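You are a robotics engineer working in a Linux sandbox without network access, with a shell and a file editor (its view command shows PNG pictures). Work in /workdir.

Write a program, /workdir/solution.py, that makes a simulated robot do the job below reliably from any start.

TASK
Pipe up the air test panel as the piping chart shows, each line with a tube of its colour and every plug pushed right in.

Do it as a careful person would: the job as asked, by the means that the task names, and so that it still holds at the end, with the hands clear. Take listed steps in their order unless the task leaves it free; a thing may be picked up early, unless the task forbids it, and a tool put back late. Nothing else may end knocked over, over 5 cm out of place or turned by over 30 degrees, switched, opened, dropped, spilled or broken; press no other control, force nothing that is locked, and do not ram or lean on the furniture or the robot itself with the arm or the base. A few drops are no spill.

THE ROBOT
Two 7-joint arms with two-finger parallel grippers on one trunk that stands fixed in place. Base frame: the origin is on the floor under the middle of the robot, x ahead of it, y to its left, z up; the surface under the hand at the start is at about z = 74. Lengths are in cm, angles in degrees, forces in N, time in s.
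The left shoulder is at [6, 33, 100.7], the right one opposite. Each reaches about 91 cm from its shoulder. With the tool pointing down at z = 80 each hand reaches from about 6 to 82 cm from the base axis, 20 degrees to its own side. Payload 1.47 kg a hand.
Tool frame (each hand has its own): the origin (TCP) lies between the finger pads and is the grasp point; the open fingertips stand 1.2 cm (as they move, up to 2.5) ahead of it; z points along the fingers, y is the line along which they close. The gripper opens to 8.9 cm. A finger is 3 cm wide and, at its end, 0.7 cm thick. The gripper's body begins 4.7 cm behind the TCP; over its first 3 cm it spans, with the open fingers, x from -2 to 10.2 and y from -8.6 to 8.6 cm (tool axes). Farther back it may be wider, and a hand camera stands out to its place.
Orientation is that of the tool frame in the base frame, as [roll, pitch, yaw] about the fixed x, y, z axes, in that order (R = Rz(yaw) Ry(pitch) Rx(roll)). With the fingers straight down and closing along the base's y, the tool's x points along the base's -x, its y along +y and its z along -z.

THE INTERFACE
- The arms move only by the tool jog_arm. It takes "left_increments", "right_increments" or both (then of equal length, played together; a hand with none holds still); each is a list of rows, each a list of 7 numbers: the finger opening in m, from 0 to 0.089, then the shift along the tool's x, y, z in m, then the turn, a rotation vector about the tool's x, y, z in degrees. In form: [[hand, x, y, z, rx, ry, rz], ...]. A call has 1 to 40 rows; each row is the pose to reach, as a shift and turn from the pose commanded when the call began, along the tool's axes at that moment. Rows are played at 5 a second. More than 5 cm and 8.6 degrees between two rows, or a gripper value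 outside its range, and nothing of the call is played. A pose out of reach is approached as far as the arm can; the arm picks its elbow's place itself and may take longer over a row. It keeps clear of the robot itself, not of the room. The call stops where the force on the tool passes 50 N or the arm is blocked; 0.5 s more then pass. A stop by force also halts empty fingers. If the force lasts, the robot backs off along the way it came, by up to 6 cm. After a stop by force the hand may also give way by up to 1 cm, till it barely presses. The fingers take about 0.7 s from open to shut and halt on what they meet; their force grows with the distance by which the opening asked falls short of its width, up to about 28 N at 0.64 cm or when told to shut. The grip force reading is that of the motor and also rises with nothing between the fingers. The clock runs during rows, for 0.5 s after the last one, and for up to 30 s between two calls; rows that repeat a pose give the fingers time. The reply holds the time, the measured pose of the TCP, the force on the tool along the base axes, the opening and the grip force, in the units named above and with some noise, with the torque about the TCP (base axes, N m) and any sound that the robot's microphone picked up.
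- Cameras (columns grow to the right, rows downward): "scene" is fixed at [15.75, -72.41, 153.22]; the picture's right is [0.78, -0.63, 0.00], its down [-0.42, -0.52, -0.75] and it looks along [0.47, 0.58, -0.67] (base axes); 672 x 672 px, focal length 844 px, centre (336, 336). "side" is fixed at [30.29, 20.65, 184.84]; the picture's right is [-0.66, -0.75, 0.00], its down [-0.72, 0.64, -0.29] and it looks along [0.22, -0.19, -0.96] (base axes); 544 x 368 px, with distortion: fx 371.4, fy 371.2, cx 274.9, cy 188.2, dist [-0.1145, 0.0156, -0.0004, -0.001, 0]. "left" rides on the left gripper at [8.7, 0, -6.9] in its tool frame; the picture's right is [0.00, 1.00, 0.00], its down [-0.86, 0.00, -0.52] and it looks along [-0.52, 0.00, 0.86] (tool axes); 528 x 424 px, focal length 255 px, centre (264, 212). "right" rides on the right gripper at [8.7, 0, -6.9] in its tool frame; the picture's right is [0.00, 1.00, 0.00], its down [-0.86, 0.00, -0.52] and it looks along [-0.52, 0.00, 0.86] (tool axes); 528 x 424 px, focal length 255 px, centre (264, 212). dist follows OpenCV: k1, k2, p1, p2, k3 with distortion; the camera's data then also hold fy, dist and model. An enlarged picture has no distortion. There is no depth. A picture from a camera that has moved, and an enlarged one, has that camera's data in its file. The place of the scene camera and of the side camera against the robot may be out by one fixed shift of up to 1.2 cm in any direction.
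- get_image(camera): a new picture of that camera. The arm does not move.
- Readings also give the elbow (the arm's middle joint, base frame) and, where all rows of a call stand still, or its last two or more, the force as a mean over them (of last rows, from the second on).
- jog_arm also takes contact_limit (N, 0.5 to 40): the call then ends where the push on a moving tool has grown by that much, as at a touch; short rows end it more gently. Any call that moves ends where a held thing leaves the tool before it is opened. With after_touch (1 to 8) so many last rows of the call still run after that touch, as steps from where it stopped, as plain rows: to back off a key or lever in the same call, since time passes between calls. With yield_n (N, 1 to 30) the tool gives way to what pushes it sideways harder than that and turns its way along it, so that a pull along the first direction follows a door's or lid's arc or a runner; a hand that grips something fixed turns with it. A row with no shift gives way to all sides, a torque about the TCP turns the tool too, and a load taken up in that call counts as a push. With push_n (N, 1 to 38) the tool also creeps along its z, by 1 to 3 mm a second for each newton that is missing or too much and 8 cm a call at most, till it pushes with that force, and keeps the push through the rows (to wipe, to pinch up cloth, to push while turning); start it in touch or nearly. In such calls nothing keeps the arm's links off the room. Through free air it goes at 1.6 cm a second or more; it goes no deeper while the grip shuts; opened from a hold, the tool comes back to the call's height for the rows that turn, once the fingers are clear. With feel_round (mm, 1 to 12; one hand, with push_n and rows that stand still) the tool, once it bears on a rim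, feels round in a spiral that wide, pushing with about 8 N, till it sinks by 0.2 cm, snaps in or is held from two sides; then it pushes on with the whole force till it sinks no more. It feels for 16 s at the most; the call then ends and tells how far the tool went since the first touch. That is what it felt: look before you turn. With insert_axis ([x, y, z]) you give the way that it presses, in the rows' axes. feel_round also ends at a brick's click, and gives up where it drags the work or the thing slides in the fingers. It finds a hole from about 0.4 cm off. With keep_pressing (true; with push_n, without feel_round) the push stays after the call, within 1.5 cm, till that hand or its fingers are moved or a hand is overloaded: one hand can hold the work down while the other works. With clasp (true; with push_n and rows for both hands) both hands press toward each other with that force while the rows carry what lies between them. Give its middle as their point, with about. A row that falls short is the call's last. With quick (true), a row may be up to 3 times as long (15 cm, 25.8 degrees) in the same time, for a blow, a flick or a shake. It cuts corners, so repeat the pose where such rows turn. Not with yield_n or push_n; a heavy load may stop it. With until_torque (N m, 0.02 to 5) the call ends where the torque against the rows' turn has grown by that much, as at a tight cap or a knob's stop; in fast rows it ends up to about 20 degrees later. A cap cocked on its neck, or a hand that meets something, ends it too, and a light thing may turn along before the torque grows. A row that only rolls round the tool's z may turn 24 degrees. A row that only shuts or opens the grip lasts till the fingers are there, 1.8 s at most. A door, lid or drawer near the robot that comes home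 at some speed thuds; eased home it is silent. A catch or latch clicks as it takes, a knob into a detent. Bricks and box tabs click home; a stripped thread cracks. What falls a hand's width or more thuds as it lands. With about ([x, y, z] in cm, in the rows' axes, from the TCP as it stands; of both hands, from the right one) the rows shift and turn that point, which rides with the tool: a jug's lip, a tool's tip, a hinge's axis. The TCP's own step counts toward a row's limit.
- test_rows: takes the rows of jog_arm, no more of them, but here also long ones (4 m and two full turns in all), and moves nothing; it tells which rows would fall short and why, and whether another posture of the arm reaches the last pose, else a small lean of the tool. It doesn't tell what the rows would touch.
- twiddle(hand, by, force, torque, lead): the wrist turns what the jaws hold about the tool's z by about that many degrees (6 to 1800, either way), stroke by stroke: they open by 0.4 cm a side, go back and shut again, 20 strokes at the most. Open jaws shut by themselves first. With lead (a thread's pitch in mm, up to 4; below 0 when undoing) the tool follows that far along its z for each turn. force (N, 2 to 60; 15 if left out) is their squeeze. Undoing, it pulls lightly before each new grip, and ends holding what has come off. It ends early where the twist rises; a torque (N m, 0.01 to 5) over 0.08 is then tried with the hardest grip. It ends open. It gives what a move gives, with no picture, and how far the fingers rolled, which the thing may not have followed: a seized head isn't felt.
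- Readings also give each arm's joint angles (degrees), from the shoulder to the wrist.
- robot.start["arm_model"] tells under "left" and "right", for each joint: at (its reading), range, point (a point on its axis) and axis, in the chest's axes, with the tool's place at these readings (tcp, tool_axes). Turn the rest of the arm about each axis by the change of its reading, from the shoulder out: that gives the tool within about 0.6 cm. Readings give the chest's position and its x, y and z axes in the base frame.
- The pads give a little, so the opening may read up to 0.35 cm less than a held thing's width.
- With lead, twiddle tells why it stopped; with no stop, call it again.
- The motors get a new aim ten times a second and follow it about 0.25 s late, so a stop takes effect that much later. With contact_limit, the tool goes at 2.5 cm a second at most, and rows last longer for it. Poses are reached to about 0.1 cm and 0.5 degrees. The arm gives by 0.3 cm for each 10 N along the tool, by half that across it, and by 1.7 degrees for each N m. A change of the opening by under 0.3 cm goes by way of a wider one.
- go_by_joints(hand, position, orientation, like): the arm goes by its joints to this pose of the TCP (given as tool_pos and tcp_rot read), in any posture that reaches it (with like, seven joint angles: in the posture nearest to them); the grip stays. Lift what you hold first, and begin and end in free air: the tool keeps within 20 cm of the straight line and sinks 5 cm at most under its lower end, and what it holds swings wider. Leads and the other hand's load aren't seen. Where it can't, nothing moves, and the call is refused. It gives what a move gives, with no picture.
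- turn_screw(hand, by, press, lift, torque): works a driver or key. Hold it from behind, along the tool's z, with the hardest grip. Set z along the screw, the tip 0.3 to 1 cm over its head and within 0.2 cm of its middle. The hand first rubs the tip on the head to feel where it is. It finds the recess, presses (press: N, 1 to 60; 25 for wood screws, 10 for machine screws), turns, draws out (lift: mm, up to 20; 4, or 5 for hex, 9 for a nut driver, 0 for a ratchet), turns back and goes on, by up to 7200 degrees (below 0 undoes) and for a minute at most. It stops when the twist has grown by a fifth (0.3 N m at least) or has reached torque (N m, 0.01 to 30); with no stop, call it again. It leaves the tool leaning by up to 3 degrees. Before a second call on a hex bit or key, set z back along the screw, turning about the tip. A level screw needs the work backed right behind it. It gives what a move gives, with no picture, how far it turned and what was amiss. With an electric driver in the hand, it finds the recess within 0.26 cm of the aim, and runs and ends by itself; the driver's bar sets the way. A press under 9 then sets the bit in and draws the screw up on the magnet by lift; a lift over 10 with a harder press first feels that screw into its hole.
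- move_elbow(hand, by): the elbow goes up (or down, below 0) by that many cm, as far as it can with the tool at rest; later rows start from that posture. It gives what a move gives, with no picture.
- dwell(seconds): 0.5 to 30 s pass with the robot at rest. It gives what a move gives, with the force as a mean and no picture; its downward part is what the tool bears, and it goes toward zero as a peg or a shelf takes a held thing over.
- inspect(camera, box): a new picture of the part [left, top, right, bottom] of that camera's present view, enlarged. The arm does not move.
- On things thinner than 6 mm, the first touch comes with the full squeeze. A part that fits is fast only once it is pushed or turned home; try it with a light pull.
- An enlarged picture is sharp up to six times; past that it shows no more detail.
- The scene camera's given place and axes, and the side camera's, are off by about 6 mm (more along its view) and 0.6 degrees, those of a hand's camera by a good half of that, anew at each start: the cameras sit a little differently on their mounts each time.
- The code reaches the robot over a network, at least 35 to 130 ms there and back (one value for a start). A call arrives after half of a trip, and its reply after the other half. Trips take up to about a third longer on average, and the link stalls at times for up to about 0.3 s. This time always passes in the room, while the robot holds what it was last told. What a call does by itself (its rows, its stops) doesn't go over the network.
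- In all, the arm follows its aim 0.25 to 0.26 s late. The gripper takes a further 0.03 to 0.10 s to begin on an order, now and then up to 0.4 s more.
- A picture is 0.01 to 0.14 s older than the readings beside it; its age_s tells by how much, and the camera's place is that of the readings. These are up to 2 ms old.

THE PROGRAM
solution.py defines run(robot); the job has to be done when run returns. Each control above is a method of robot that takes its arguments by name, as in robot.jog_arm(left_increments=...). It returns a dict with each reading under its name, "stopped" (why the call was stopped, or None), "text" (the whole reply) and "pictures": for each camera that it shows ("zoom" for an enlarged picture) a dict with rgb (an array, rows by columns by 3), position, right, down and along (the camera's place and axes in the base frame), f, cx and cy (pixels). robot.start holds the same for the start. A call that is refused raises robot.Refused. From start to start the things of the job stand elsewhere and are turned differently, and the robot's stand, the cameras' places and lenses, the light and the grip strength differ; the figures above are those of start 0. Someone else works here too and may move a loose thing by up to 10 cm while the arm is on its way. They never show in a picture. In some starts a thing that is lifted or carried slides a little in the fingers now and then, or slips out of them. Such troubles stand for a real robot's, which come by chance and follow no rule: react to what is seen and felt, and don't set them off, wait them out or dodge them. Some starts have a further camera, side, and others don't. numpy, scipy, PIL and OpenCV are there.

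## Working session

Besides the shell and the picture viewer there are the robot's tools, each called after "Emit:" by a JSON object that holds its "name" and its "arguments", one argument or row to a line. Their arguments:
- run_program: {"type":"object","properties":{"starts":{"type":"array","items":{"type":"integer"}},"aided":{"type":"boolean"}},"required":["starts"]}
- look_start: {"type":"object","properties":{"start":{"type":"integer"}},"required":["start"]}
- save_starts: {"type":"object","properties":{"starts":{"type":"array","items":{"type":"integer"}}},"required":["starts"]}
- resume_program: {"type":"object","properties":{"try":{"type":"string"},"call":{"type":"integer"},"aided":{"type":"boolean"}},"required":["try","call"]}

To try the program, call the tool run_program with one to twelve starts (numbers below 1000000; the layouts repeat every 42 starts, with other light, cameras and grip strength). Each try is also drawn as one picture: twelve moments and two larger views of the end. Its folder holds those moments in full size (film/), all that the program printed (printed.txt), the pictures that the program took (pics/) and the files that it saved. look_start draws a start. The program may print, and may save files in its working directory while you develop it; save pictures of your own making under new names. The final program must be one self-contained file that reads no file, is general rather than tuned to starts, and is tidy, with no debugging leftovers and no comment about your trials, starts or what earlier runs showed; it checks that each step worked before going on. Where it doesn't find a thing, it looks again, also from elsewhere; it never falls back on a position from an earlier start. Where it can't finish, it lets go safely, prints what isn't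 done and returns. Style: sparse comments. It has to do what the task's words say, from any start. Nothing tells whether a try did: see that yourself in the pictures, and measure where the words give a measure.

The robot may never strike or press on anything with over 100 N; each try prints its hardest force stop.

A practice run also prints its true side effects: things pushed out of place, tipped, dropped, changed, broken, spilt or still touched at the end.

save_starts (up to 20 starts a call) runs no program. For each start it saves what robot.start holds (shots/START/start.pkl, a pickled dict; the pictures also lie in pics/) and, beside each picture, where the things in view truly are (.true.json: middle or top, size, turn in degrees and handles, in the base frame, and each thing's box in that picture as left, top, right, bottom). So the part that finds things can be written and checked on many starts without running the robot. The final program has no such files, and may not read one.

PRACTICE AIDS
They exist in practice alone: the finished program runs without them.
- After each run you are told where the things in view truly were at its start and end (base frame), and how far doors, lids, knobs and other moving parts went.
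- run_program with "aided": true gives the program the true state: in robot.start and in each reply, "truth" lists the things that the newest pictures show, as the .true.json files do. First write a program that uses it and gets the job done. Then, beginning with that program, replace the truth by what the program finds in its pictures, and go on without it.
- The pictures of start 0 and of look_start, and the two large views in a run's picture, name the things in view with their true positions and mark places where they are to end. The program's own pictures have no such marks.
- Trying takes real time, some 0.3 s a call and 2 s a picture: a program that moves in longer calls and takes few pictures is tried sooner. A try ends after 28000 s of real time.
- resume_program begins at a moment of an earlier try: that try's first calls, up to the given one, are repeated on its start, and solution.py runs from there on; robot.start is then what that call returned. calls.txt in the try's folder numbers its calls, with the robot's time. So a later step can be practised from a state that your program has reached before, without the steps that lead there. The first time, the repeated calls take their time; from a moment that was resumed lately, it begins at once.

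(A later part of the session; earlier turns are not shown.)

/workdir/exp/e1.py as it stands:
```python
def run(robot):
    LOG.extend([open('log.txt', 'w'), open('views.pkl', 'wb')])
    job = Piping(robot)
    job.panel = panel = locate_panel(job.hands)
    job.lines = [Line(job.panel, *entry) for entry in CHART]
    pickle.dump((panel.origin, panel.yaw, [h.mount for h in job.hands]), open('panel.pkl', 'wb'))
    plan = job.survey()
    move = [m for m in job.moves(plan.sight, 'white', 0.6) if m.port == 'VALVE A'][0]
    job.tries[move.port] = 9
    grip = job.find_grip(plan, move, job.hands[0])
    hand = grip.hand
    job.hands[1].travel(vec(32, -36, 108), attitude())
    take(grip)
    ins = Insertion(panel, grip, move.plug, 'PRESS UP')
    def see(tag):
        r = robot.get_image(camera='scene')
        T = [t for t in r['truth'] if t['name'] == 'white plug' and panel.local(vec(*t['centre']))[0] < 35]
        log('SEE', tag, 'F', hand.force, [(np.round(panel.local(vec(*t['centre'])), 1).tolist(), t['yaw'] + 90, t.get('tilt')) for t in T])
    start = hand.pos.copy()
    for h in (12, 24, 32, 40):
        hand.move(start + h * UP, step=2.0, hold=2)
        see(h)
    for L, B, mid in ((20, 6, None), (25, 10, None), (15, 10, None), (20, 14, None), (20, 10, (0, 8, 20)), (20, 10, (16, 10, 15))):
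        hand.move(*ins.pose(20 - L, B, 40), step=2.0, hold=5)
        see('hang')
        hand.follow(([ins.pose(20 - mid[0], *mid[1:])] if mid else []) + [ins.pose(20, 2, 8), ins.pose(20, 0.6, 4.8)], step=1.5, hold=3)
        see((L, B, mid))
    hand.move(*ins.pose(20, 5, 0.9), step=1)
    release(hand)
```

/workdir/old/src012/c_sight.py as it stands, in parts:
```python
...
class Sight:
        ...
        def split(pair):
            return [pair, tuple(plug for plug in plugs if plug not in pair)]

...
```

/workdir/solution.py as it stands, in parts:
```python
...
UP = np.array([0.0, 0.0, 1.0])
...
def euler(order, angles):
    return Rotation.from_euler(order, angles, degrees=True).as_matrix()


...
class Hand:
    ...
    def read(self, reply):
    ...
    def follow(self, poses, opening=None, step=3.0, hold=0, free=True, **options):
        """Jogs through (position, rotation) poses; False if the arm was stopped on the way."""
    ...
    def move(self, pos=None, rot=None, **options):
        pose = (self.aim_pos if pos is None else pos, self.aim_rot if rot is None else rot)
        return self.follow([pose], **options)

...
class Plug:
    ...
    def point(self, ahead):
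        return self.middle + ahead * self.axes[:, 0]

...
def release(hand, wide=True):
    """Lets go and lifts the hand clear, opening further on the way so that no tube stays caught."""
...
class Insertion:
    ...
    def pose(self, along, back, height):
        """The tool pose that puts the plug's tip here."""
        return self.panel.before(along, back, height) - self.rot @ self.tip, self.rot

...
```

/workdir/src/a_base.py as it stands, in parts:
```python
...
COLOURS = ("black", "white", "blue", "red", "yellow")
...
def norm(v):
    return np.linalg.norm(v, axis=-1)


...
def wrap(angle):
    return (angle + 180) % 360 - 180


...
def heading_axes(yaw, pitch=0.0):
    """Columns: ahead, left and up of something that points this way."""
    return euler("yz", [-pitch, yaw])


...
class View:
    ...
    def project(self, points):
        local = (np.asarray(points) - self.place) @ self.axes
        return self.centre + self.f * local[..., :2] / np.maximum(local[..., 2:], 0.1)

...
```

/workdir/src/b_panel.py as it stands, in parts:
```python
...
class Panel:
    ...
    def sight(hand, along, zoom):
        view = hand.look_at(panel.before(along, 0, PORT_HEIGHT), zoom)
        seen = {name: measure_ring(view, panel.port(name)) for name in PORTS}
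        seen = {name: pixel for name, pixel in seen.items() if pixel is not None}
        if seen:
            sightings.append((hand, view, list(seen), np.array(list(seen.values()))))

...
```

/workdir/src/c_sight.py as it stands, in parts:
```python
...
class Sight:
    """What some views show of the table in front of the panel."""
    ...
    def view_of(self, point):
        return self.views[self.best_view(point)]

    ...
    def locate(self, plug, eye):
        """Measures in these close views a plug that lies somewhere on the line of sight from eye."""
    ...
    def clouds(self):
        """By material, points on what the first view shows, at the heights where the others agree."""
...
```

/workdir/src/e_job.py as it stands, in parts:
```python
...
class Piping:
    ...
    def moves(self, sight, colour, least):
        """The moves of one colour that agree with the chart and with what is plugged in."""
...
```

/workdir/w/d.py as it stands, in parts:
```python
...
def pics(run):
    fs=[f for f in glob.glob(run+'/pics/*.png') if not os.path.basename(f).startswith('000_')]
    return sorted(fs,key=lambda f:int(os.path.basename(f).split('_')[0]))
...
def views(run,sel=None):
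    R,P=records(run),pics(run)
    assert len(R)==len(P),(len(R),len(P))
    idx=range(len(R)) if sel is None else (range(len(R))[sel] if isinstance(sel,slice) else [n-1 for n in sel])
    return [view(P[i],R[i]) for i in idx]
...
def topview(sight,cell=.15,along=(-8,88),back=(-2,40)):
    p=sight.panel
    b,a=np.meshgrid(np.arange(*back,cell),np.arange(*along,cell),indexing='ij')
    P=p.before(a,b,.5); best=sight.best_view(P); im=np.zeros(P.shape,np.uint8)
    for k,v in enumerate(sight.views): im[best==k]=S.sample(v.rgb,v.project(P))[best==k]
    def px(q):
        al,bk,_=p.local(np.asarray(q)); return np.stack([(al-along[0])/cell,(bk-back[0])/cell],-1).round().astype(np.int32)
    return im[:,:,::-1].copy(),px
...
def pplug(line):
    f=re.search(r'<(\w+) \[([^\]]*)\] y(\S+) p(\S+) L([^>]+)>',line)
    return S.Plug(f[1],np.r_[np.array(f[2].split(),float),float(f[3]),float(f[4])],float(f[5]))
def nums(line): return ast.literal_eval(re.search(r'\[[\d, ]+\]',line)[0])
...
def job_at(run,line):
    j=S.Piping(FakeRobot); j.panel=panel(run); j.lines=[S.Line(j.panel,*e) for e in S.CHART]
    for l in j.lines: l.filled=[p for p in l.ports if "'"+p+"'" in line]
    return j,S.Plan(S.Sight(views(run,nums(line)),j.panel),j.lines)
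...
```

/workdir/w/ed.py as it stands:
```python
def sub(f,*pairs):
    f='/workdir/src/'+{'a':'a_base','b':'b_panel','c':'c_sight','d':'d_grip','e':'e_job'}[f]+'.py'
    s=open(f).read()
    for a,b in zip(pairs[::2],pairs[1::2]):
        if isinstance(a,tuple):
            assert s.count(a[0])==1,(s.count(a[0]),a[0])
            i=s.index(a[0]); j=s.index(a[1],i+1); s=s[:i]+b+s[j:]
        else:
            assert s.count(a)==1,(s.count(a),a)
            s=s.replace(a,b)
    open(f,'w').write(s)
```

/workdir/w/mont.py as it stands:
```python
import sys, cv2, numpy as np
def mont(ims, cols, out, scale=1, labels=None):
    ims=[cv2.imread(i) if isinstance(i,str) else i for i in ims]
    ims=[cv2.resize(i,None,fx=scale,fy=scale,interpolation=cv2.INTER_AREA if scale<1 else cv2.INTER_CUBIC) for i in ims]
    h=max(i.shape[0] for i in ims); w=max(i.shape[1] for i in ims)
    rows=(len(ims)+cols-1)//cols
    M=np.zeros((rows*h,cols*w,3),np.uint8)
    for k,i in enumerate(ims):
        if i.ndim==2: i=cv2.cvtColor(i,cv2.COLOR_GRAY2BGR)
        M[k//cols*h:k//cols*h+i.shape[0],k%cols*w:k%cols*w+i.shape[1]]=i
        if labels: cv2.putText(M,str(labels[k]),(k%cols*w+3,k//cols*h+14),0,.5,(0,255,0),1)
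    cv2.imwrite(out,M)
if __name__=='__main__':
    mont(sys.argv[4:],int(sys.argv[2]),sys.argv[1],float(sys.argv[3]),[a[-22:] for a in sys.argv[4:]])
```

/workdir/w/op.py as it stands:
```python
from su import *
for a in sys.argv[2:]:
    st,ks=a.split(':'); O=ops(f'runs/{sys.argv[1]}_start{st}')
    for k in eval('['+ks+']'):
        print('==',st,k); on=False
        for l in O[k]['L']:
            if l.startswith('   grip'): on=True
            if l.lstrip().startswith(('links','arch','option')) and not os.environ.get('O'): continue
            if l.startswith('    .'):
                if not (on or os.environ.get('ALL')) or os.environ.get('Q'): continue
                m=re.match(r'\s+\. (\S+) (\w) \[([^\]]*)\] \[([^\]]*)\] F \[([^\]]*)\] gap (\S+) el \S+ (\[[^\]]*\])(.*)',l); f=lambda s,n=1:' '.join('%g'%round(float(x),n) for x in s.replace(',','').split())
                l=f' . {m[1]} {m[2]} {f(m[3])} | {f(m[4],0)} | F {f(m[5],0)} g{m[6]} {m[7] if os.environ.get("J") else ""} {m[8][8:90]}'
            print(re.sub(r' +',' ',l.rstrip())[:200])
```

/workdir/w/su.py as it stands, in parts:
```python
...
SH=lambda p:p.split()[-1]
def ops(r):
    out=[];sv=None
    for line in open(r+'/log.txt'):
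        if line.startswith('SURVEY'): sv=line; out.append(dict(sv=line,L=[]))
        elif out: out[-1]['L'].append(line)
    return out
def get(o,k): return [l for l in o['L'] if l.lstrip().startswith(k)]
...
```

View /tmp/a.png

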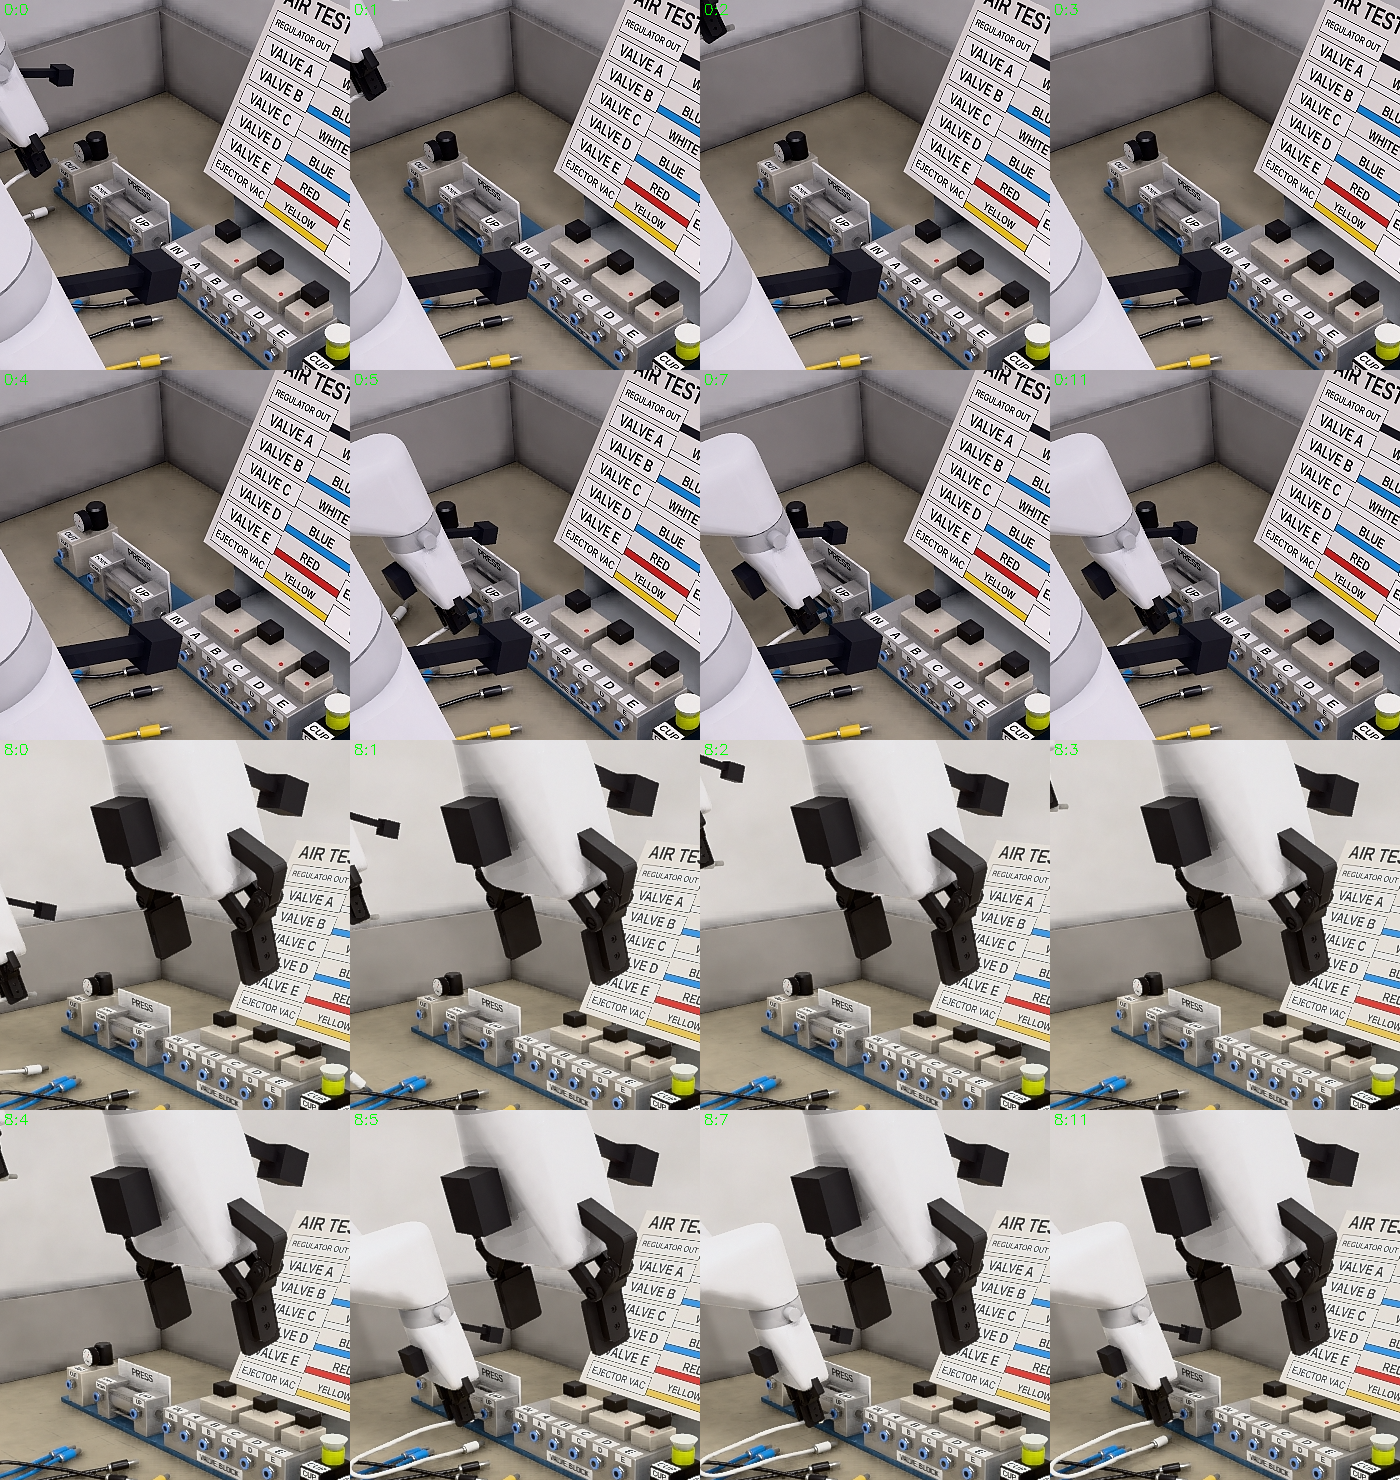

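```bash
cd /workdir && ./py - <<'EOF'
from ed import sub
sub('e', """            if abs(plug.winding) > 60:
                ports = [line.ports[0 if plug.winding > 0 else 1]]
            elif plug.mate:
                ports = [line.ports[0 if plug.tube[12, 1] > plug.mate.tube[12, 1] else 1]]
            else:
                ports = line.ports
""", """            ports = [line.ports[int(plug.is_right_end())]] if plug.mate else line.ports
""", "plug.mate, plug.winding = None, 0.0", "plug.mate = None")
sub('c', "    def overlaps(self, other):", '''    def is_right_end(self):
        """Whether the tube's bend curls to the left from this end, even if the two ends lie crossed."""
        across = self.mate.point(-LEG) - self.point(-LEG)
        return across @ (self.axes[:, 1] + self.mate.axes[:, 1]) > 0

    def overlaps(self, other):''')
sub('a', "TUBE_LENGTH = 39.5", "TUBE_LENGTH, LEG = 39.5, 18.0")
EOF
./py - <<'EOF'
import re
s=open('exp/e1.py').read()
s=s[:s.index("    for h in (12")]+'''    hand.move(start + 38 * UP, step=2.5)
    for L, B, mid, yaw in ((10, 10, None, 0), (5, 12, None, 0), (0, 14, None, 0), (10, 4, None, 0), (10, 16, None, 0), (12, 8, (0, 2, 25), 0), (12, 8, (12, 8, 12), 0),
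            (12, 8, (10, 10, 12), 45), (12, 8, (6, 12, 12), 80), (5, 6, None, 0), (12, 10, (0, 12, 20), 0), (16, 6, None, 0)):
        p, r = ins.pose(20 - L, B, 38)
        r = euler('z', yaw) @ r
        hand.move(p, r, step=2.5, hold=3)
        hand.follow(([(ins.pose(20 - mid[0], *mid[1:])[0], r)] if mid else []) + [ins.pose(20, 2, 8), ins.pose(20, 0.6, 4.8)], step=1.5, hold=3)
        see((L, B, mid, yaw))
    hand.move(*ins.pose(20, 5, 0.9), step=1)
    release(hand)
'''
open('exp/e2.py','w').write(s)
EOF
cat src/*.py exp/e2.py > solution.py
```

```text
(no output)
```

Emit:
{"name": "run_program", "arguments": {
  "starts": [0,8],
  "aided": true
}}

```text
start 0: the program ran to its end; ended at 190 s after 80 calls; force stops 0; side effects: none; picture: runs/018_start0/film.png
truly, at the start (base frame, cm): black air tube middle [50.7, 9.3, 75.1]; black plug middle [62.5, 7.4, 74.7], turned -112.0 degrees; black plug middle [60.7, 2.9, 74.7], turned -112.0 degrees; white air tube middle [49.8, 31.2, 74.4]; white plug middle [61.5, 33.9, 74.7], turned -88.0 degrees; white plug middle [61.7, 29.1, 74.7], turned -88.0 degrees; blue air tube middle [42.8, -16.5, 74.4]; blue plug middle [54.5, -13.6, 74.7], turned -88.0 degrees; blue plug middle [54.6, -18.3, 74.7], turned -87.0 degrees; white air tube middle [41.7, -28.6, 74.8]; white plug middle [50.0, -20.3, 74.7], turned -57.0 degrees; white plug middle [51.5, -22.1, 74.7], turned -44.0 degrees; blue air tube middle [43.0, 11.4, 74.4]; blue plug middle [53.9, 16.5, 74.7], turned -77.0 degrees; blue plug middle [55.0, 11.8, 74.7], turned -77.0 degrees; red air tube middle [42.9, -30.6, 74.7]
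truly, at the end (base frame, cm): black air tube middle [50.8, 8.8, 75.0]; black plug middle [62.6, 7.3, 74.7], turned -111.0 degrees; black plug middle [60.7, 2.2, 74.7], turned -112.0 degrees; white air tube middle [46.5, 18.1, 74.6]; white plug middle [57.1, 25.7, 74.7], turned -67.0 degrees; white plug middle [58.6, 14.4, 74.7], turned -91.0 degrees; blue air tube middle [42.8, -16.5, 74.4]; blue plug middle [54.5, -13.6, 74.7], turned -88.0 degrees; blue plug middle [54.6, -18.3, 74.7], turned -87.0 degrees; white air tube middle [41.7, -28.6, 74.8]; white plug middle [50.0, -20.3, 74.7], turned -57.0 degrees; white plug middle [51.5, -22.1, 74.7], turned -44.0 degrees; blue air tube middle [43.0, 11.4, 74.4]; blue plug middle [53.9, 16.5, 74.7], turned -77.0 degrees; blue plug middle [55.1, 11.7, 74.7], turned -78.0 degrees; red air tube middle [42.9, -30.6, 74.7]

start 8: the program ran to its end; ended at 189 s after 80 calls; force stops 0; side effects: none; picture: runs/018_start8/film.png
truly, at the start (base frame, cm): black air tube middle [43.6, 16.4, 74.9]; black plug middle [53.9, 11.6, 74.8], turned 72.0 degrees; black plug middle [50.9, 7.4, 74.7], turned 33.0 degrees; white air tube middle [37.0, 29.7, 74.5]; white plug middle [47.8, 33.8, 74.9], turned 118.0 degrees; white plug middle [48.4, 30.6, 74.7], turned 88.0 degrees; blue air tube middle [42.5, -3.3, 75.2]; blue plug middle [53.0, -7.7, 74.7], turned 75.0 degrees; blue plug middle [51.1, -11.0, 74.8], turned 41.0 degrees; white air tube middle [34.6, -17.5, 74.4]; white plug middle [46.6, -16.1, 74.7], turned -95.0 degrees; white plug middle [46.2, -20.9, 74.7], turned -95.0 degrees; blue air tube middle [38.6, 18.6, 74.6]; blue plug middle [50.0, 22.2, 74.7], turned -81.0 degrees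; blue plug middle [50.1, 20.4, 74.7], turned -72.0 degrees; red air tube middle [31.1, -26.8, 74.4]
truly, at the end (base frame, cm): black air tube middle [43.5, 16.3, 74.8]; black plug middle [53.3, 10.0, 74.8], turned 62.0 degrees; black plug middle [51.1, 7.7, 74.7], turned 36.0 degrees; white air tube middle [42.3, 20.7, 75.5]; white plug middle [53.7, 19.2, 74.7], turned 90.0 degrees; white plug middle [52.7, 16.1, 74.8], turned 61.0 degrees; blue air tube middle [42.5, -3.3, 75.2]; blue plug middle [53.0, -7.7, 74.7], turned 75.0 degrees; blue plug middle [51.1, -11.0, 74.8], turned 41.0 degrees; white air tube middle [34.6, -17.5, 74.4]; white plug middle [46.6, -16.1, 74.7], turned -95.0 degrees; white plug middle [46.2, -20.9, 74.7], turned -95.0 degrees; blue air tube middle [38.6, 18.7, 74.7]; blue plug middle [49.8, 22.8, 74.7], turned -79.0 degrees; blue plug middle [49.8, 21.3, 74.7], turned -65.0 degrees; red air tube middle [31.1, -26.8, 74.4]
```

```bash
cd /workdir && for s in 0 8; do grep SEE runs/018_start$s/log.txt | sed 's/F \[[^]]*\]//'; done
```

```text
SEE (10, 10, None, 0)  [([5.6, 8.4, 0.7], 41.0, 90), ([20.0, 3.1, 4.7], -1.0, 90)]
SEE (5, 12, None, 0)  [([6.4, 8.3, 0.7], 40.0, 90), ([20.1, 3.0, 4.6], -1.0, 90)]
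SEE (0, 14, None, 0)  [([7.9, 7.4, 0.7], 35.0, 90), ([20.0, 3.0, 4.8], -1.0, 90)]
SEE (10, 4, None, 0)  [([5.5, 9.5, 0.7], 46.0, 90), ([20.0, 3.0, 4.8], -1.0, 90)]
SEE (10, 16, None, 0)  [([4.1, 11.4, 0.7], 53.0, 90), ([20.0, 3.0, 4.8], -1.0, 90)]
SEE (12, 8, (0, 2, 25), 0)  [([7.6, 6.9, 0.7], 33.0, 90), ([20.0, 3.1, 4.7], -1.0, 91)]
SEE (12, 8, (12, 8, 12), 0)  [([4.6, 9.5, 0.7], 46.0, 90), ([20.0, 3.0, 4.8], 0.0, 91)]
SEE (12, 8, (10, 10, 12), 45)  [([4.3, 13.5, 0.7], 61.0, 90), ([20.0, 2.9, 4.7], 0.0, 91)]
SEE (12, 8, (6, 12, 12), 80)  [([5.2, 14.9, 0.7], 65.0, 90), ([20.0, 3.0, 4.7], 0.0, 91)]
SEE (5, 6, None, 0)  [([7.2, 8.0, 0.7], 38.0, 90), ([20.1, 2.9, 4.7], 0.0, 91)]
SEE (12, 10, (0, 12, 20), 0)  [([5.5, 10.9, 0.7], 51.0, 90), ([20.0, 3.0, 4.7], 0.0, 91)]
SEE (16, 6, None, 0)  [([4.9, 9.9, 0.7], 47.0, 90), ([19.9, 3.0, 4.8], 0.0, 91)]
SEE (10, 10, None, 0)  [([20.0, 2.8, 4.8], 181.0, 90), ([23.1, 3.7, 4.8], 150.0, 86)]
SEE (5, 12, None, 0)  [([20.1, 2.9, 4.9], 181.0, 90), ([23.1, 3.8, 4.9], 150.0, 86)]
SEE (0, 14, None, 0)  [([20.0, 3.0, 4.7], 180.0, 90), ([23.1, 3.9, 4.6], 150.0, 85)]
SEE (10, 4, None, 0)  [([20.0, 3.0, 4.7], 180.0, 90), ([23.0, 3.9, 4.6], 150.0, 85)]
SEE (10, 16, None, 0)  [([20.0, 3.0, 4.7], 180.0, 90), ([23.1, 3.9, 4.6], 150.0, 85)]
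SEE (12, 8, (0, 2, 25), 0)  [([20.1, 2.8, 4.7], 180.0, 90), ([23.1, 3.7, 4.7], 150.0, 85)]
SEE (12, 8, (12, 8, 12), 0)  [([19.9, 3.0, 4.6], 180.0, 90), ([22.9, 3.8, 4.6], 150.0, 85)]
SEE (12, 8, (10, 10, 12), 45)  [([19.9, 3.0, 4.9], 180.0, 90), ([23.0, 3.9, 4.9], 150.0, 86)]
SEE (12, 8, (6, 12, 12), 80)  [([20.2, 2.9, 4.8], 180.0, 90), ([23.2, 3.8, 4.8], 150.0, 86)]
SEE (5, 6, None, 0)  [([20.2, 3.0, 4.7], 180.0, 90), ([23.3, 3.9, 4.6], 149.0, 85)]
SEE (12, 10, (0, 12, 20), 0)  [([20.0, 3.0, 4.8], 180.0, 90), ([23.1, 3.9, 4.7], 150.0, 86)]
SEE (16, 6, None, 0)  [([20.0, 2.9, 4.7], 180.0, 90), ([23.0, 3.9, 4.6], 149.0, 85)]
```

```bash
cd /workdir && grep -v '^    \.' runs/018_start8/log.txt | grep -E 'fitted|direct|grip|down|gap|CLOSE'; ./py - <<'EOF'
from d import *
fs=pics('runs/018_start8')
sc=[f for f in fs if 'scene' in f]
k=fs.index(sc[0])
ims=[cv2.imread(fs[k-1]), cv2.resize(cv2.imread(sc[0])[230:440,60:330],None,fx=2,fy=2)]
mont(ims,2,'/tmp/a.png',1,['close','scene'])
EOF
```

```text
CLOSE [17, 16, 15] [47.15 33.55 74.71]
   fitted <white [47.3  33.56 74.88] y28.2 p7.6 L0.90> [('white plug', [47.8, 33.8, 74.9], 118.0, 97)]
   direct <sleeve DIRECT left [47.04 33.42 74.84] y28 t15.0 open2.5 a-0.3 rooms[1.95 1.21] entry[0. 0.] c1.0>
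   grip <sleeve DIRECT left [47.04 33.42 74.84] y28 t15.0 open2.5 a-0.3 rooms[1.95 1.21] entry[0. 0.] c1.0>
   down [-0.04 -0.19 -0.05] [-0.4  0.   0.3]
   gap 1.42
```

View /tmp/a.png

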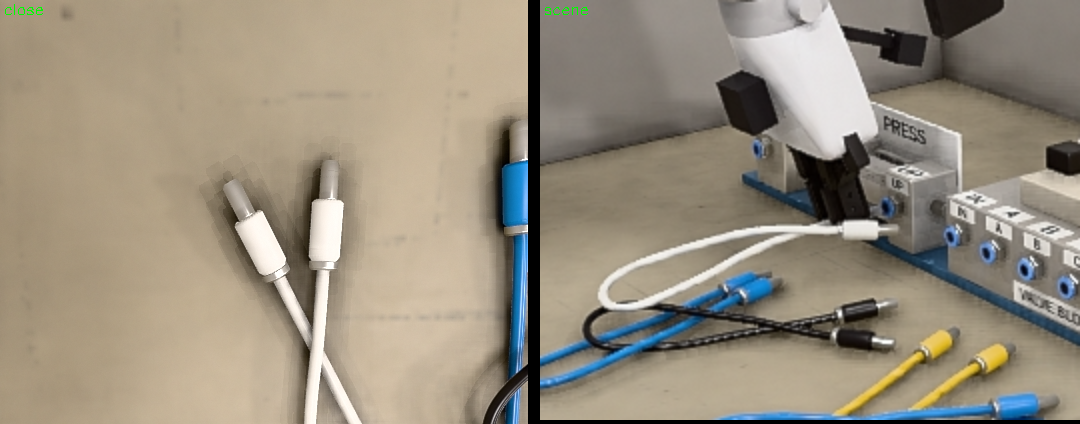

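```bash
cd /workdir && cat w/su.py | head -40; cat w/cl.py; cat w/mont.py
```

```text
# compact summary: su.py RUNGLOB [-v]
from d import *
SH=lambda p:p.split()[-1]
def ops(r):
    out=[];sv=None
    for line in open(r+'/log.txt'):
        if line.startswith('SURVEY'): sv=line; out.append(dict(sv=line,L=[]))
        elif out: out[-1]['L'].append(line)
    return out
def get(o,k): return [l for l in o['L'] if l.lstrip().startswith(k)]
if __name__=='__main__':
  for r in sorted(glob.glob(sys.argv[1]),key=lambda r:int(r.split('start')[1].split('_')[0])):
    s=[]
    for i,o in enumerate(ops(r)):
        h=get(o,'HANDLE'); txt=''.join(o['L'])
        if not h: t=f'{i}:-'
        else:
            t=f'{i}:'+SH(re.search(r'> (.*) (left|right) tries',h[0])[1])
            g=get(o,'grip')
            if g and 'None' not in g[0]:
                if 'shift' in g[0]: t+='~'+g[0].split()[1][1:3]
                if 'entry[0. 0.]' not in g[0]: t+='^'
            if get(o,'SETBACK'): t+='!'+'_'.join(get(o,'SETBACK')[0].split()[-2:])
            n=len(get(o,'nudge'))
            if n>13: t+=f'(n{n})'
            if 'snap False' in txt: t+='(nosnap)'
        for w in ('pop','thud','refused','RESEAT','EMPTY','SLID'):
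            if w in txt: t+='['+w+']'
        s.append(t)
    clock=re.findall(r'\n    \. (\S+)',open(r+'/log.txt').read())[-1]
    pr=open(r+'/printed.txt').read()
    print(r.split('start')[1],clock,'OK' if 'All seven' in pr else 'FAIL '+pr[:40].replace('\n',' '),' '.join(s))
# close views with height clouds: cl.py RUNNO start:i,j ... (env H=0: no height picture; A=1: add after picture)
from su import *
from S import *
ims=[];lab=[]; H=int(os.environ.get('H',1)); A=int(os.environ.get('A',0))
for a in sys.argv[2:]:
    st,ks=a.split(':'); r=f'runs/{sys.argv[1]}_start{st}'; O=ops(r); p=panel(r)
    for k in eval('['+ks+']'):
        o=O[k]; ns=nums(get(o,'CLOSE')[int(os.environ.get('C',-1))]); V=views(r,ns); v=V[0]; im=v.rgb[:,:,::-1].copy()
        for key,col in (('HANDLE',(0,0,255)),('fitted',(255,0,255))):
            q=pplug(get(o,key)[0]); cv2.arrowedLine(im,v.project(q.point(-1.3)).astype(int),v.project(q.point(2.9)).astype(int),col,1,tipLength=.15)
        g=get(o,'grip'); m=g and re.search(r'\[([^\]]*)\] y(\S+) t\S+ open(\S+).*entry\[([^\]]*)\]',g[0])
        if m:
            G=np.array(m[1].split(),float); Ax=heading_axes(float(m[2])); w=float(m[3])/2; E=np.r_[np.array(m[4].split(),float),0]
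            for s in (1,-1): cv2.polylines(im,[v.project(G+np.array([[-1.5,s*w,0],[1.5,s*w,0],[1.5,s*(w+.7),0],[-1.5,s*(w+.7),0]])@Ax.T).astype(np.int32)],True,(0,255,0),1)
            if norm(E): cv2.polylines(im,[v.project(G+E+3*UP+np.array([[-1.5,1.4,0],[1.5,1.4,0],[1.5,-1.4,0],[-1.5,-1.4,0]])@Ax.T).astype(np.int32)],True,(0,128,255),1)
        ims.append(im); lab.append(f'{st}:{k} z{q.middle[2]-74:.1f} p{q.pitch:.0f} L{q.likeness}')
        if H:
            c=np.concatenate(list(Sight(V,p).clouds().values())); h=np.zeros_like(im)
            col=cv2.applyColorMap(np.clip((c[:,2]-74)/6*255,0,255).astype(np.uint8)[:,None],cv2.COLORMAP_JET)[:,0]
            for px,cc in zip(v.project(c).astype(int),col): cv2.circle(h,px,2,cc.tolist(),-1)
            ims.append(h); lab.append('')
        if A: ims.append(views(r,[ns[0]+1])[0].rgb[:,:,::-1].copy()); lab.append('')
mont(ims,6,'/tmp/a.png',float(os.environ.get('Z',.55)),lab)
import sys, cv2, numpy as np
def mont(ims, cols, out, scale=1, labels=None):
    ims=[cv2.imread(i) if isinstance(i,str) else i for i in ims]
    ims=[cv2.resize(i,None,fx=scale,fy=scale,interpolation=cv2.INTER_AREA if scale<1 else cv2.INTER_CUBIC) for i in ims]
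    h=max(i.shape[0] for i in ims); w=max(i.shape[1] for i in ims)
    rows=(len(ims)+cols-1)//cols
    M=np.zeros((rows*h,cols*w,3),np.uint8)
    for k,i in enumerate(ims):
        if i.ndim==2: i=cv2.cvtColor(i,cv2.COLOR_GRAY2BGR)
        M[k//cols*h:k//cols*h+i.shape[0],k%cols*w:k%cols*w+i.shape[1]]=i
        if labels: cv2.putText(M,str(labels[k]),(k%cols*w+3,k//cols*h+14),0,.5,(0,255,0),1)
    cv2.imwrite(out,M)
if __name__=='__main__':
    mont(sys.argv[4:],int(sys.argv[2]),sys.argv[1],float(sys.argv[3]),[a[-22:] for a in sys.argv[4:]])
```

```bash
cd /workdir && ls shots | wc -l; ls shots/0 shots/0/pics; cat > w/t.py <<'EOF'
from su import *
from S import *
def crossing(a,b):
    A=np.c_[a.axes[:2,0],-b.axes[:2,0]]
    if abs(np.linalg.det(A))<.1: return None
    s=np.linalg.solve(A,(b.middle-a.middle)[:2])
    return s if (s<3).all() and (s>-16).all() else None
ims=[];lab=[]
for r in sorted(glob.glob('runs/016*'))+glob.glob('runs/015*'):
    O=ops(r); j,plan=job_at(r,O[0]['sv']); out=[]
    for c in COLOURS:
        for m in j.moves(plan.sight,c,.6):
            if m.side<0 and m.plug.mate:
                s=crossing(m.plug,m.plug.mate)
                out.append(f"{SH(m.port)}:{'-' if s is None else str(np.round(s).astype(int))+'%d'%wrap(m.plug.mate.yaw-m.plug.yaw)}")
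    print(r,*out)
    if '016' in r: ims.append(topview(plan.sight,.18,back=(-4,36))[0]); lab.append(r[-7:])
mont(ims,3,'/tmp/a.png',1,lab)
EOF
./py w/t.py
```

```text
44
shots/0:
pics
start.pkl

shots/0/pics:
000_left.json
000_left.png
000_left.true.json
000_right.json
000_right.png
000_right.true.json
000_scene.json
000_scene.png
000_scene.true.json
000_side.json
000_side.png
000_side.true.json
runs/016_start0 OUT:- UP:- C:- D:- DOWN:- E:[-7 -6]31 CUP:-
runs/016_start1 OUT:- UP:- C:- D:- DOWN:- E:- CUP:-
runs/016_start14 OUT:- UP:- C:- D:- DOWN:- E:- CUP:-
runs/016_start17 OUT:- UP:- C:- D:- DOWN:- E:- CUP:-
runs/016_start21 OUT:- C:- UP:- DOWN:- D:- E:- CUP:-
runs/016_start3 OUT:- C:- UP:- DOWN:- D:- E:[-5 -5]31 CUP:[-5 -4]31
runs/016_start33 OUT:- UP:- C:- D:[-9 -9]31 DOWN:- E:- CUP:-
runs/016_start34 OUT:- C:- UP:- DOWN:- D:[-5 -5]33 E:- CUP:-
runs/016_start38 OUT:- C:[-5 -5]27 UP:- D:[-6 -6]43 DOWN:- E:[-5 -4]29 CUP:-
runs/016_start41 OUT:- UP:- C:- DOWN:- D:- E:- CUP:-
runs/016_start7 C:- UP:- DOWN:- D:- E:- CUP:-
runs/016_start8 OUT:[-8 -7]36 UP:[-5 -6]32 C:- D:[-7 -7]29 DOWN:- E:- CUP:-
runs/015_start0 OUT:- UP:- C:- D:- DOWN:- E:[-7 -7]31 CUP:-
runs/015_start8 OUT:[-8 -7]36 UP:[-6 -6]30 C:- D:[-7 -7]29 DOWN:- E:- CUP:-
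```

View /tmp/a.png

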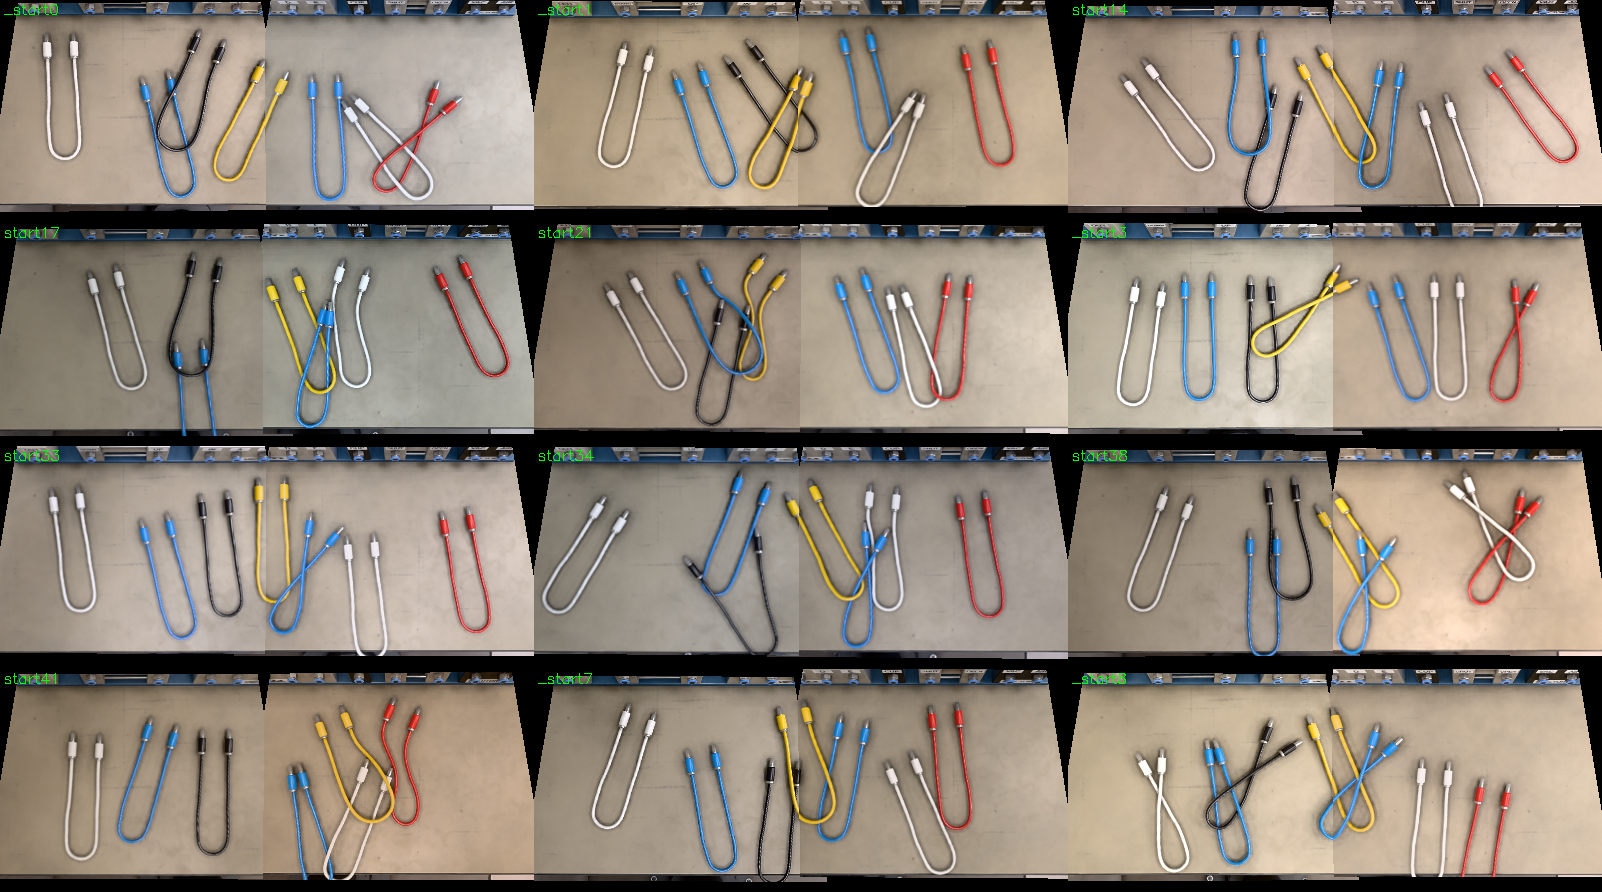

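```bash
cd /workdir && cat > w/t.py <<'EOF'
from su import *
from S import *
def crossing(a,b):
    A=np.c_[a.axes[:2,0],-b.axes[:2,0]]
    if abs(np.linalg.det(A))<.1: return None
    s=np.linalg.solve(A,(b.middle-a.middle)[:2])
    return s if (s<3).all() and (s>-16).all() else None
ims=[];lab=[]
for r in sorted(glob.glob('runs/016*'))+glob.glob('runs/015*')+['runs/018_start8']:
    for k,o in enumerate(ops(r)):
        h=get(o,'HANDLE')
        if not get(o,'CLOSE') or not get(o,'fitted'): continue
        if (r[-7:].split('t')[-1],k) not in [('0',3),('3',6),('3',9),('33',9),('34',6),('38',5),('38',10),('38',16),('8',14),('8',22),('8',5)] and '018' not in r: continue
        j,plan=job_at(r,o['sv']); q=pplug(get(o,'fitted')[0])
        ms=[m for m in j.moves(plan.sight,q.colour,.6) if norm(m.plug.middle-q.middle)<1 and m.plug.mate and not m.plug.mate.port]
        if not ms: continue
        a=ms[0].plug; b=a.mate; close=Sight(views(r,nums(get(o,'CLOSE')[0])),j.panel)
        for p in (a,b): close.locate(p,plan.sight.view_of(p.middle).place)
        s=crossing(a,b)
        if s is None: continue
        cl=close.clouds()[a.colour]; v=close.views[0]; im=v.rgb[:,:,::-1].copy(); hs=[]
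        for p,sp,col in ((a,s[0],(0,0,255)),(b,s[1],(0,255,0))):
            x,y,_=((cl-p.middle)@heading_axes(p.yaw)).T
            sel=(abs(y)<.35)&(abs(abs(x-sp)-2.5)<1)&(x<-2)
            hs.append(cl[sel,2].mean()-74)
            for px in v.project(cl[sel]).astype(int): cv2.circle(im,px,1,col,-1)
        c=np.clip(v.project(a.point(s[0])).astype(int),90,[438,334])
        print(r,k,a.colour,s.round(1),np.round(hs,2),'upper is', 'right' if (a if hs[0]>hs[1] else b).is_right_end() else 'left', round(a.pitch), round(b.pitch))
        ims.append(im[c[1]-90:c[1]+90,c[0]-90:c[0]+90]); lab.append('red up' if hs[0]>hs[1] else 'green up')
mont(ims,5,'/tmp/a.png',1.5,lab)
EOF
./py w/t.py
```

```text
runs/016_start0 3 red [-7.2 -7.1] [0.47 0.82] upper is left 5 0
runs/016_start3 6 red [-5.3 -5.2] [0.57 0.99] upper is right 5 0
runs/016_start3 9 yellow [-4.6 -4.8] [0.44 0.92] upper is left 0 -4
runs/016_start33 9 blue [-5.1 -5.6] [1.04  nan] upper is left 0 0
runs/016_start38 5 white [-5.2 -5.3] [0.71 1.15] upper is right 5 0
runs/016_start38 10 blue [-6.7 -6.6] [1.18 0.86] upper is left -5 7
runs/016_start8 5 blue [-6.1 -6.1] [1.25 0.73] upper is right -5 0
runs/016_start8 14 black [-7.8 -7.6] [1.1  0.62] upper is left 0 5
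runs/016_start8 22 white [-5.6 -5.8] [0.99 0.65] upper is left 0 5/workdir/w/t.py:25: RuntimeWarning: Mean of empty slice.
  hs.append(cl[sel,2].mean()-74)
numpy/_core/_methods.py:144: RuntimeWarning: invalid value encountered in scalar divide
  ret = ret.dtype.type(ret / rcount)
Traceback (most recent call last):
  File "/workdir/w/t.py", line 14, in <module>
    j,plan=job_at(r,o['sv']); q=pplug(get(o,'fitted')[0])
           ~~~~~~^^^^^^^^^^^
  File "/workdir/w/d.py", line 58, in job_at
    return j,S.Plan(S.Sight(views(run,nums(line)),j.panel),j.lines)
                            ~~~~~^^^^^^^^^^^^^^^^
  File "/workdir/w/d.py", line 31, in views
    assert len(R)==len(P),(len(R),len(P))
           ^^^^^^^^^^^^^^
AssertionError: (17, 29)
```

View /tmp/a.png

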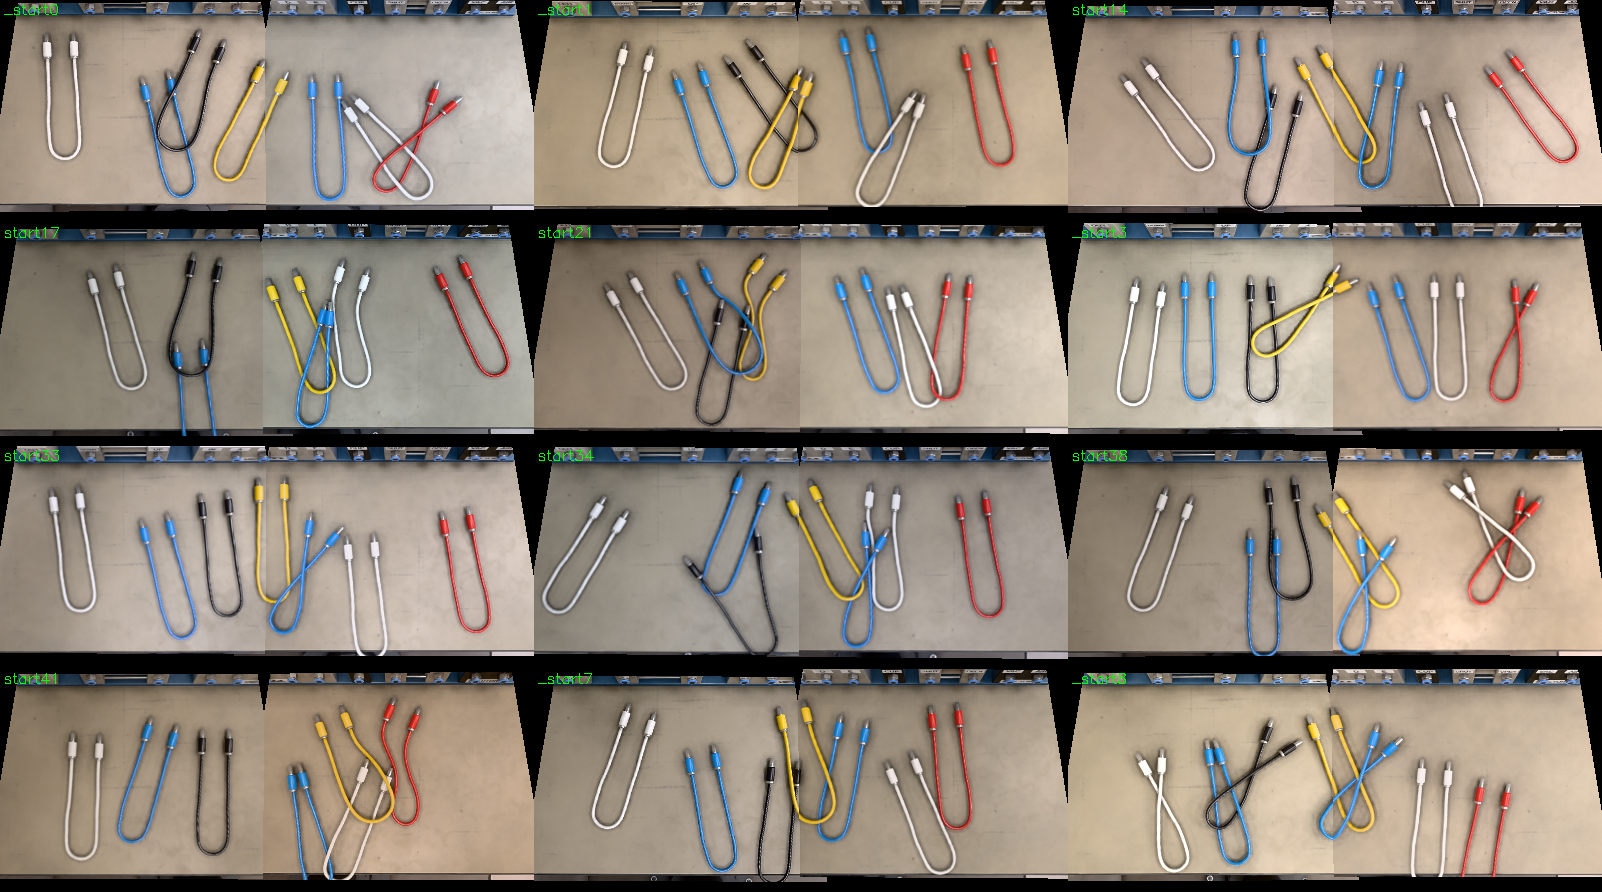

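```bash
cd /workdir && ./py w/op.py 016 0:17 | head -24; ./py w/op.py 016 1:9 | grep -v '^ \.' | head -32;  A=1 ./py w/cl.py 016 0:17 1:9 17:11 21:14
```

```text
== 0 17
HANDLE 775.1 <black [60.16 19.32 74.71] y-12.0 p0.0 L0.87> REGULATOR OUT left tries 1
CLOSE [132, 131, 130] [60.16 19.32 74.71]
 fitted <black [60.03 19.28 74.81] y-11.0 p4.5 L0.93> [('black plug', [60.6, 19.2, 74.8], -102.0, 95)]
 direct <sleeve DIRECT left [59.74 19.34 74.79] y-11 t15.0 open2.9 a-0.3 rooms[1.95 1.95] entry[0. 0.] c1.0>
 grip <sleeve DIRECT left [59.74 19.34 74.79] y-11 t15.0 open2.9 a-0.3 rooms[1.95 1.95] entry[0. 0.] c1.0>
 . 786.0 l 59 19.5 85.2 | -180 -20 -11 | F -0 -1 0 g0.3
 . 789.3 l 58.9 19.4 78.9 | -180 -20 -11 | F -0 -0 0 g0.3
 . 790.3 l 58.9 19.4 78.9 | -180 -20 -11 | F 0 -0 -0 g2.9
 . 792.0 l 58.9 19.4 77.1 | -180 -20 -11 | F 1 1 0 g2.9
 down [-0.01 -0.04 0.09] [0.6 0.6 0.3]
 . 793.2 l 58.9 19.4 77.1 | -180 -20 -11 | F -0 -0 0 g1.36
 gap 1.36
 . 798.9 l 55.2 19.5 84.5 | -180 -18 -5 | F 4 1 -3 g1.36 'stopped': "stopped in row 14 (left hand): the force on the tool changed by as muc
SETBACK <run_path>.Setback: the tube caught on the way
 . 804.3 l 58.8 19.3 77.1 | 180 -19 -11 | F 0 0 1 g1.36
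 . 805.5 l 58.8 19.3 77.1 | 180 -19 -11 | F 0 -0 0 g2.57
 . 807.0 l 58.8 19.4 81.2 | 180 -19 -11 | F 1 -0 -0 g2.57
 . 808.2 l 58.8 19.4 85.1 | 180 -19 -11 | F -1 -1 0 g4.95
 . 809.3 l 58.9 19.6 91.1 | 180 -19 -11 | F 0 0 0 g8.87
 . 811.1 l 39.1 10.5 111.9 | -180 -17 0 | F -1 0 0 g8.87
 . 812.1 r 39.1 -20.6 111.9 | -180 -16 -0 | F -1 0 -0 g8.86
== 1 9
HANDLE 478.5 <blue [ 67.46 -18.15 74.67] y12.0 p0.0 L0.97> GATE SHUT right tries 0
CLOSE [71, 70, 69] [ 67.46 -18.15 74.67]
 fitted <blue [ 67.41 -18.14 74.67] y13.1 p-0.0 L0.97> [('blue plug', [68.0, -18.0, 74.7], -77.0, 90)]
 direct <sleeve DIRECT right [ 66.92 -18.25 74.67] y13 t30.0 open2.9 a-0.5 rooms[1.95 1.95] entry[ 0.11 -0.49] c2.2>
 grip <sleeve DIRECT right [ 66.92 -18.25 74.67] y13 t30.0 open2.9 a-0.5 rooms[1.95 1.95] entry[ 0.11 -0.49] c2.2>
 down [ 0.17 -0.19 0.18] [ 0.8 -2.5 2. ]
 gap 1.37
 HELD ready 72 tip [ 69.64 -28.35 78.66] [('blue plug', [67.3, -28.4, 79.0], -89.0, 101)]
 nudge [-0.37 0.06 -0. ] [ 0.1 0.24 -0.32] 1.37 snapsnap
 nudge [ 0.11 0.01 -0.2 ] [-4.18 -0.02 -0.01] 1.37 snapsnap
 nudge [ 0.16 0.04 -0.43] [-8.89 -0.18 -0.52] 1.37 snapsnap
 nudge [0.21 0.03 0.71] [ 0.05 -0.1 -0.03] 1.37 snapsnap
 nudge [-0.35 0.01 0.55] [-0.13 -0.01 -0.16] 1.37 snapsnap
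 nudge [-0.36 -0. 0.38] [ 0.01 0.1 -0.62] 1.37 snapsnap
 nudge [0.16 0.05 0.28] [-2.76 -0.21 1.04] 1.37 snapsnap
 nudge [0.59 0.03 0.4 ] [ 0.05 0.08 -0.08] 1.37 snapsnap
 nudge [ 0.96 -0.07 0.44] [-1.24 -0.71 1.73] 1.37 snapsnap
 nudge [1.32 0.08 0.4 ] [-2.23 1.24 2.25] 1.37 snapsnap
 nudge [1.43 0.05 0.13] [-8.92 0.99 2.4 ] 1.37 snapsnap
 nudge [ 1.51 0.05 -0. ] [-15.29 0.22 2.76] 1.37 snapsnap
 nudge [ 1.61 0.08 -0.13] [-22.39 -0.17 3.74] 1.37 snapsnap
 nudge [ 1.72 0.12 -0.22] [-30.01 0.13 4.84] 1.37 snapsnap
 nudge [ 1.63 -0.04 0.61] [ 0.07 0.18 -0.08] 1.37 snapsnap
 nudge [1.44 0.02 0.6 ] [0.06 0.11 0.04] 1.37 snapsnap
 nudge [ 1.22 -0.02 0.58] [ 0.31 -0.31 0.09] 1.37 snapsnap
 PUSHED snap False depth 1.72 pull -0.3 [ 1.22 -0.02 0.58]
 nudge [-0.36 0.02 -0.36] [ 0.04 0.04 -0.2 ] 1.37 snapsnap
 nudge [ 0.29 -0.02 -0.28] [-0.29 -0.31 -0.3 ] 1.37 snapsnap
 nudge [ 0.59 0.03 -0.25] [-0.13 0.1 0.21] 1.37 snapsnap
 nudge [ 0.97 0.02 -0.29] [ 0.23 -0.04 0.05] 1.37 snapsnap
 nudge [ 1.46 0.04 -0.31] [ 0.01 -0.05 -0.14] 1.37 snapsnap
```

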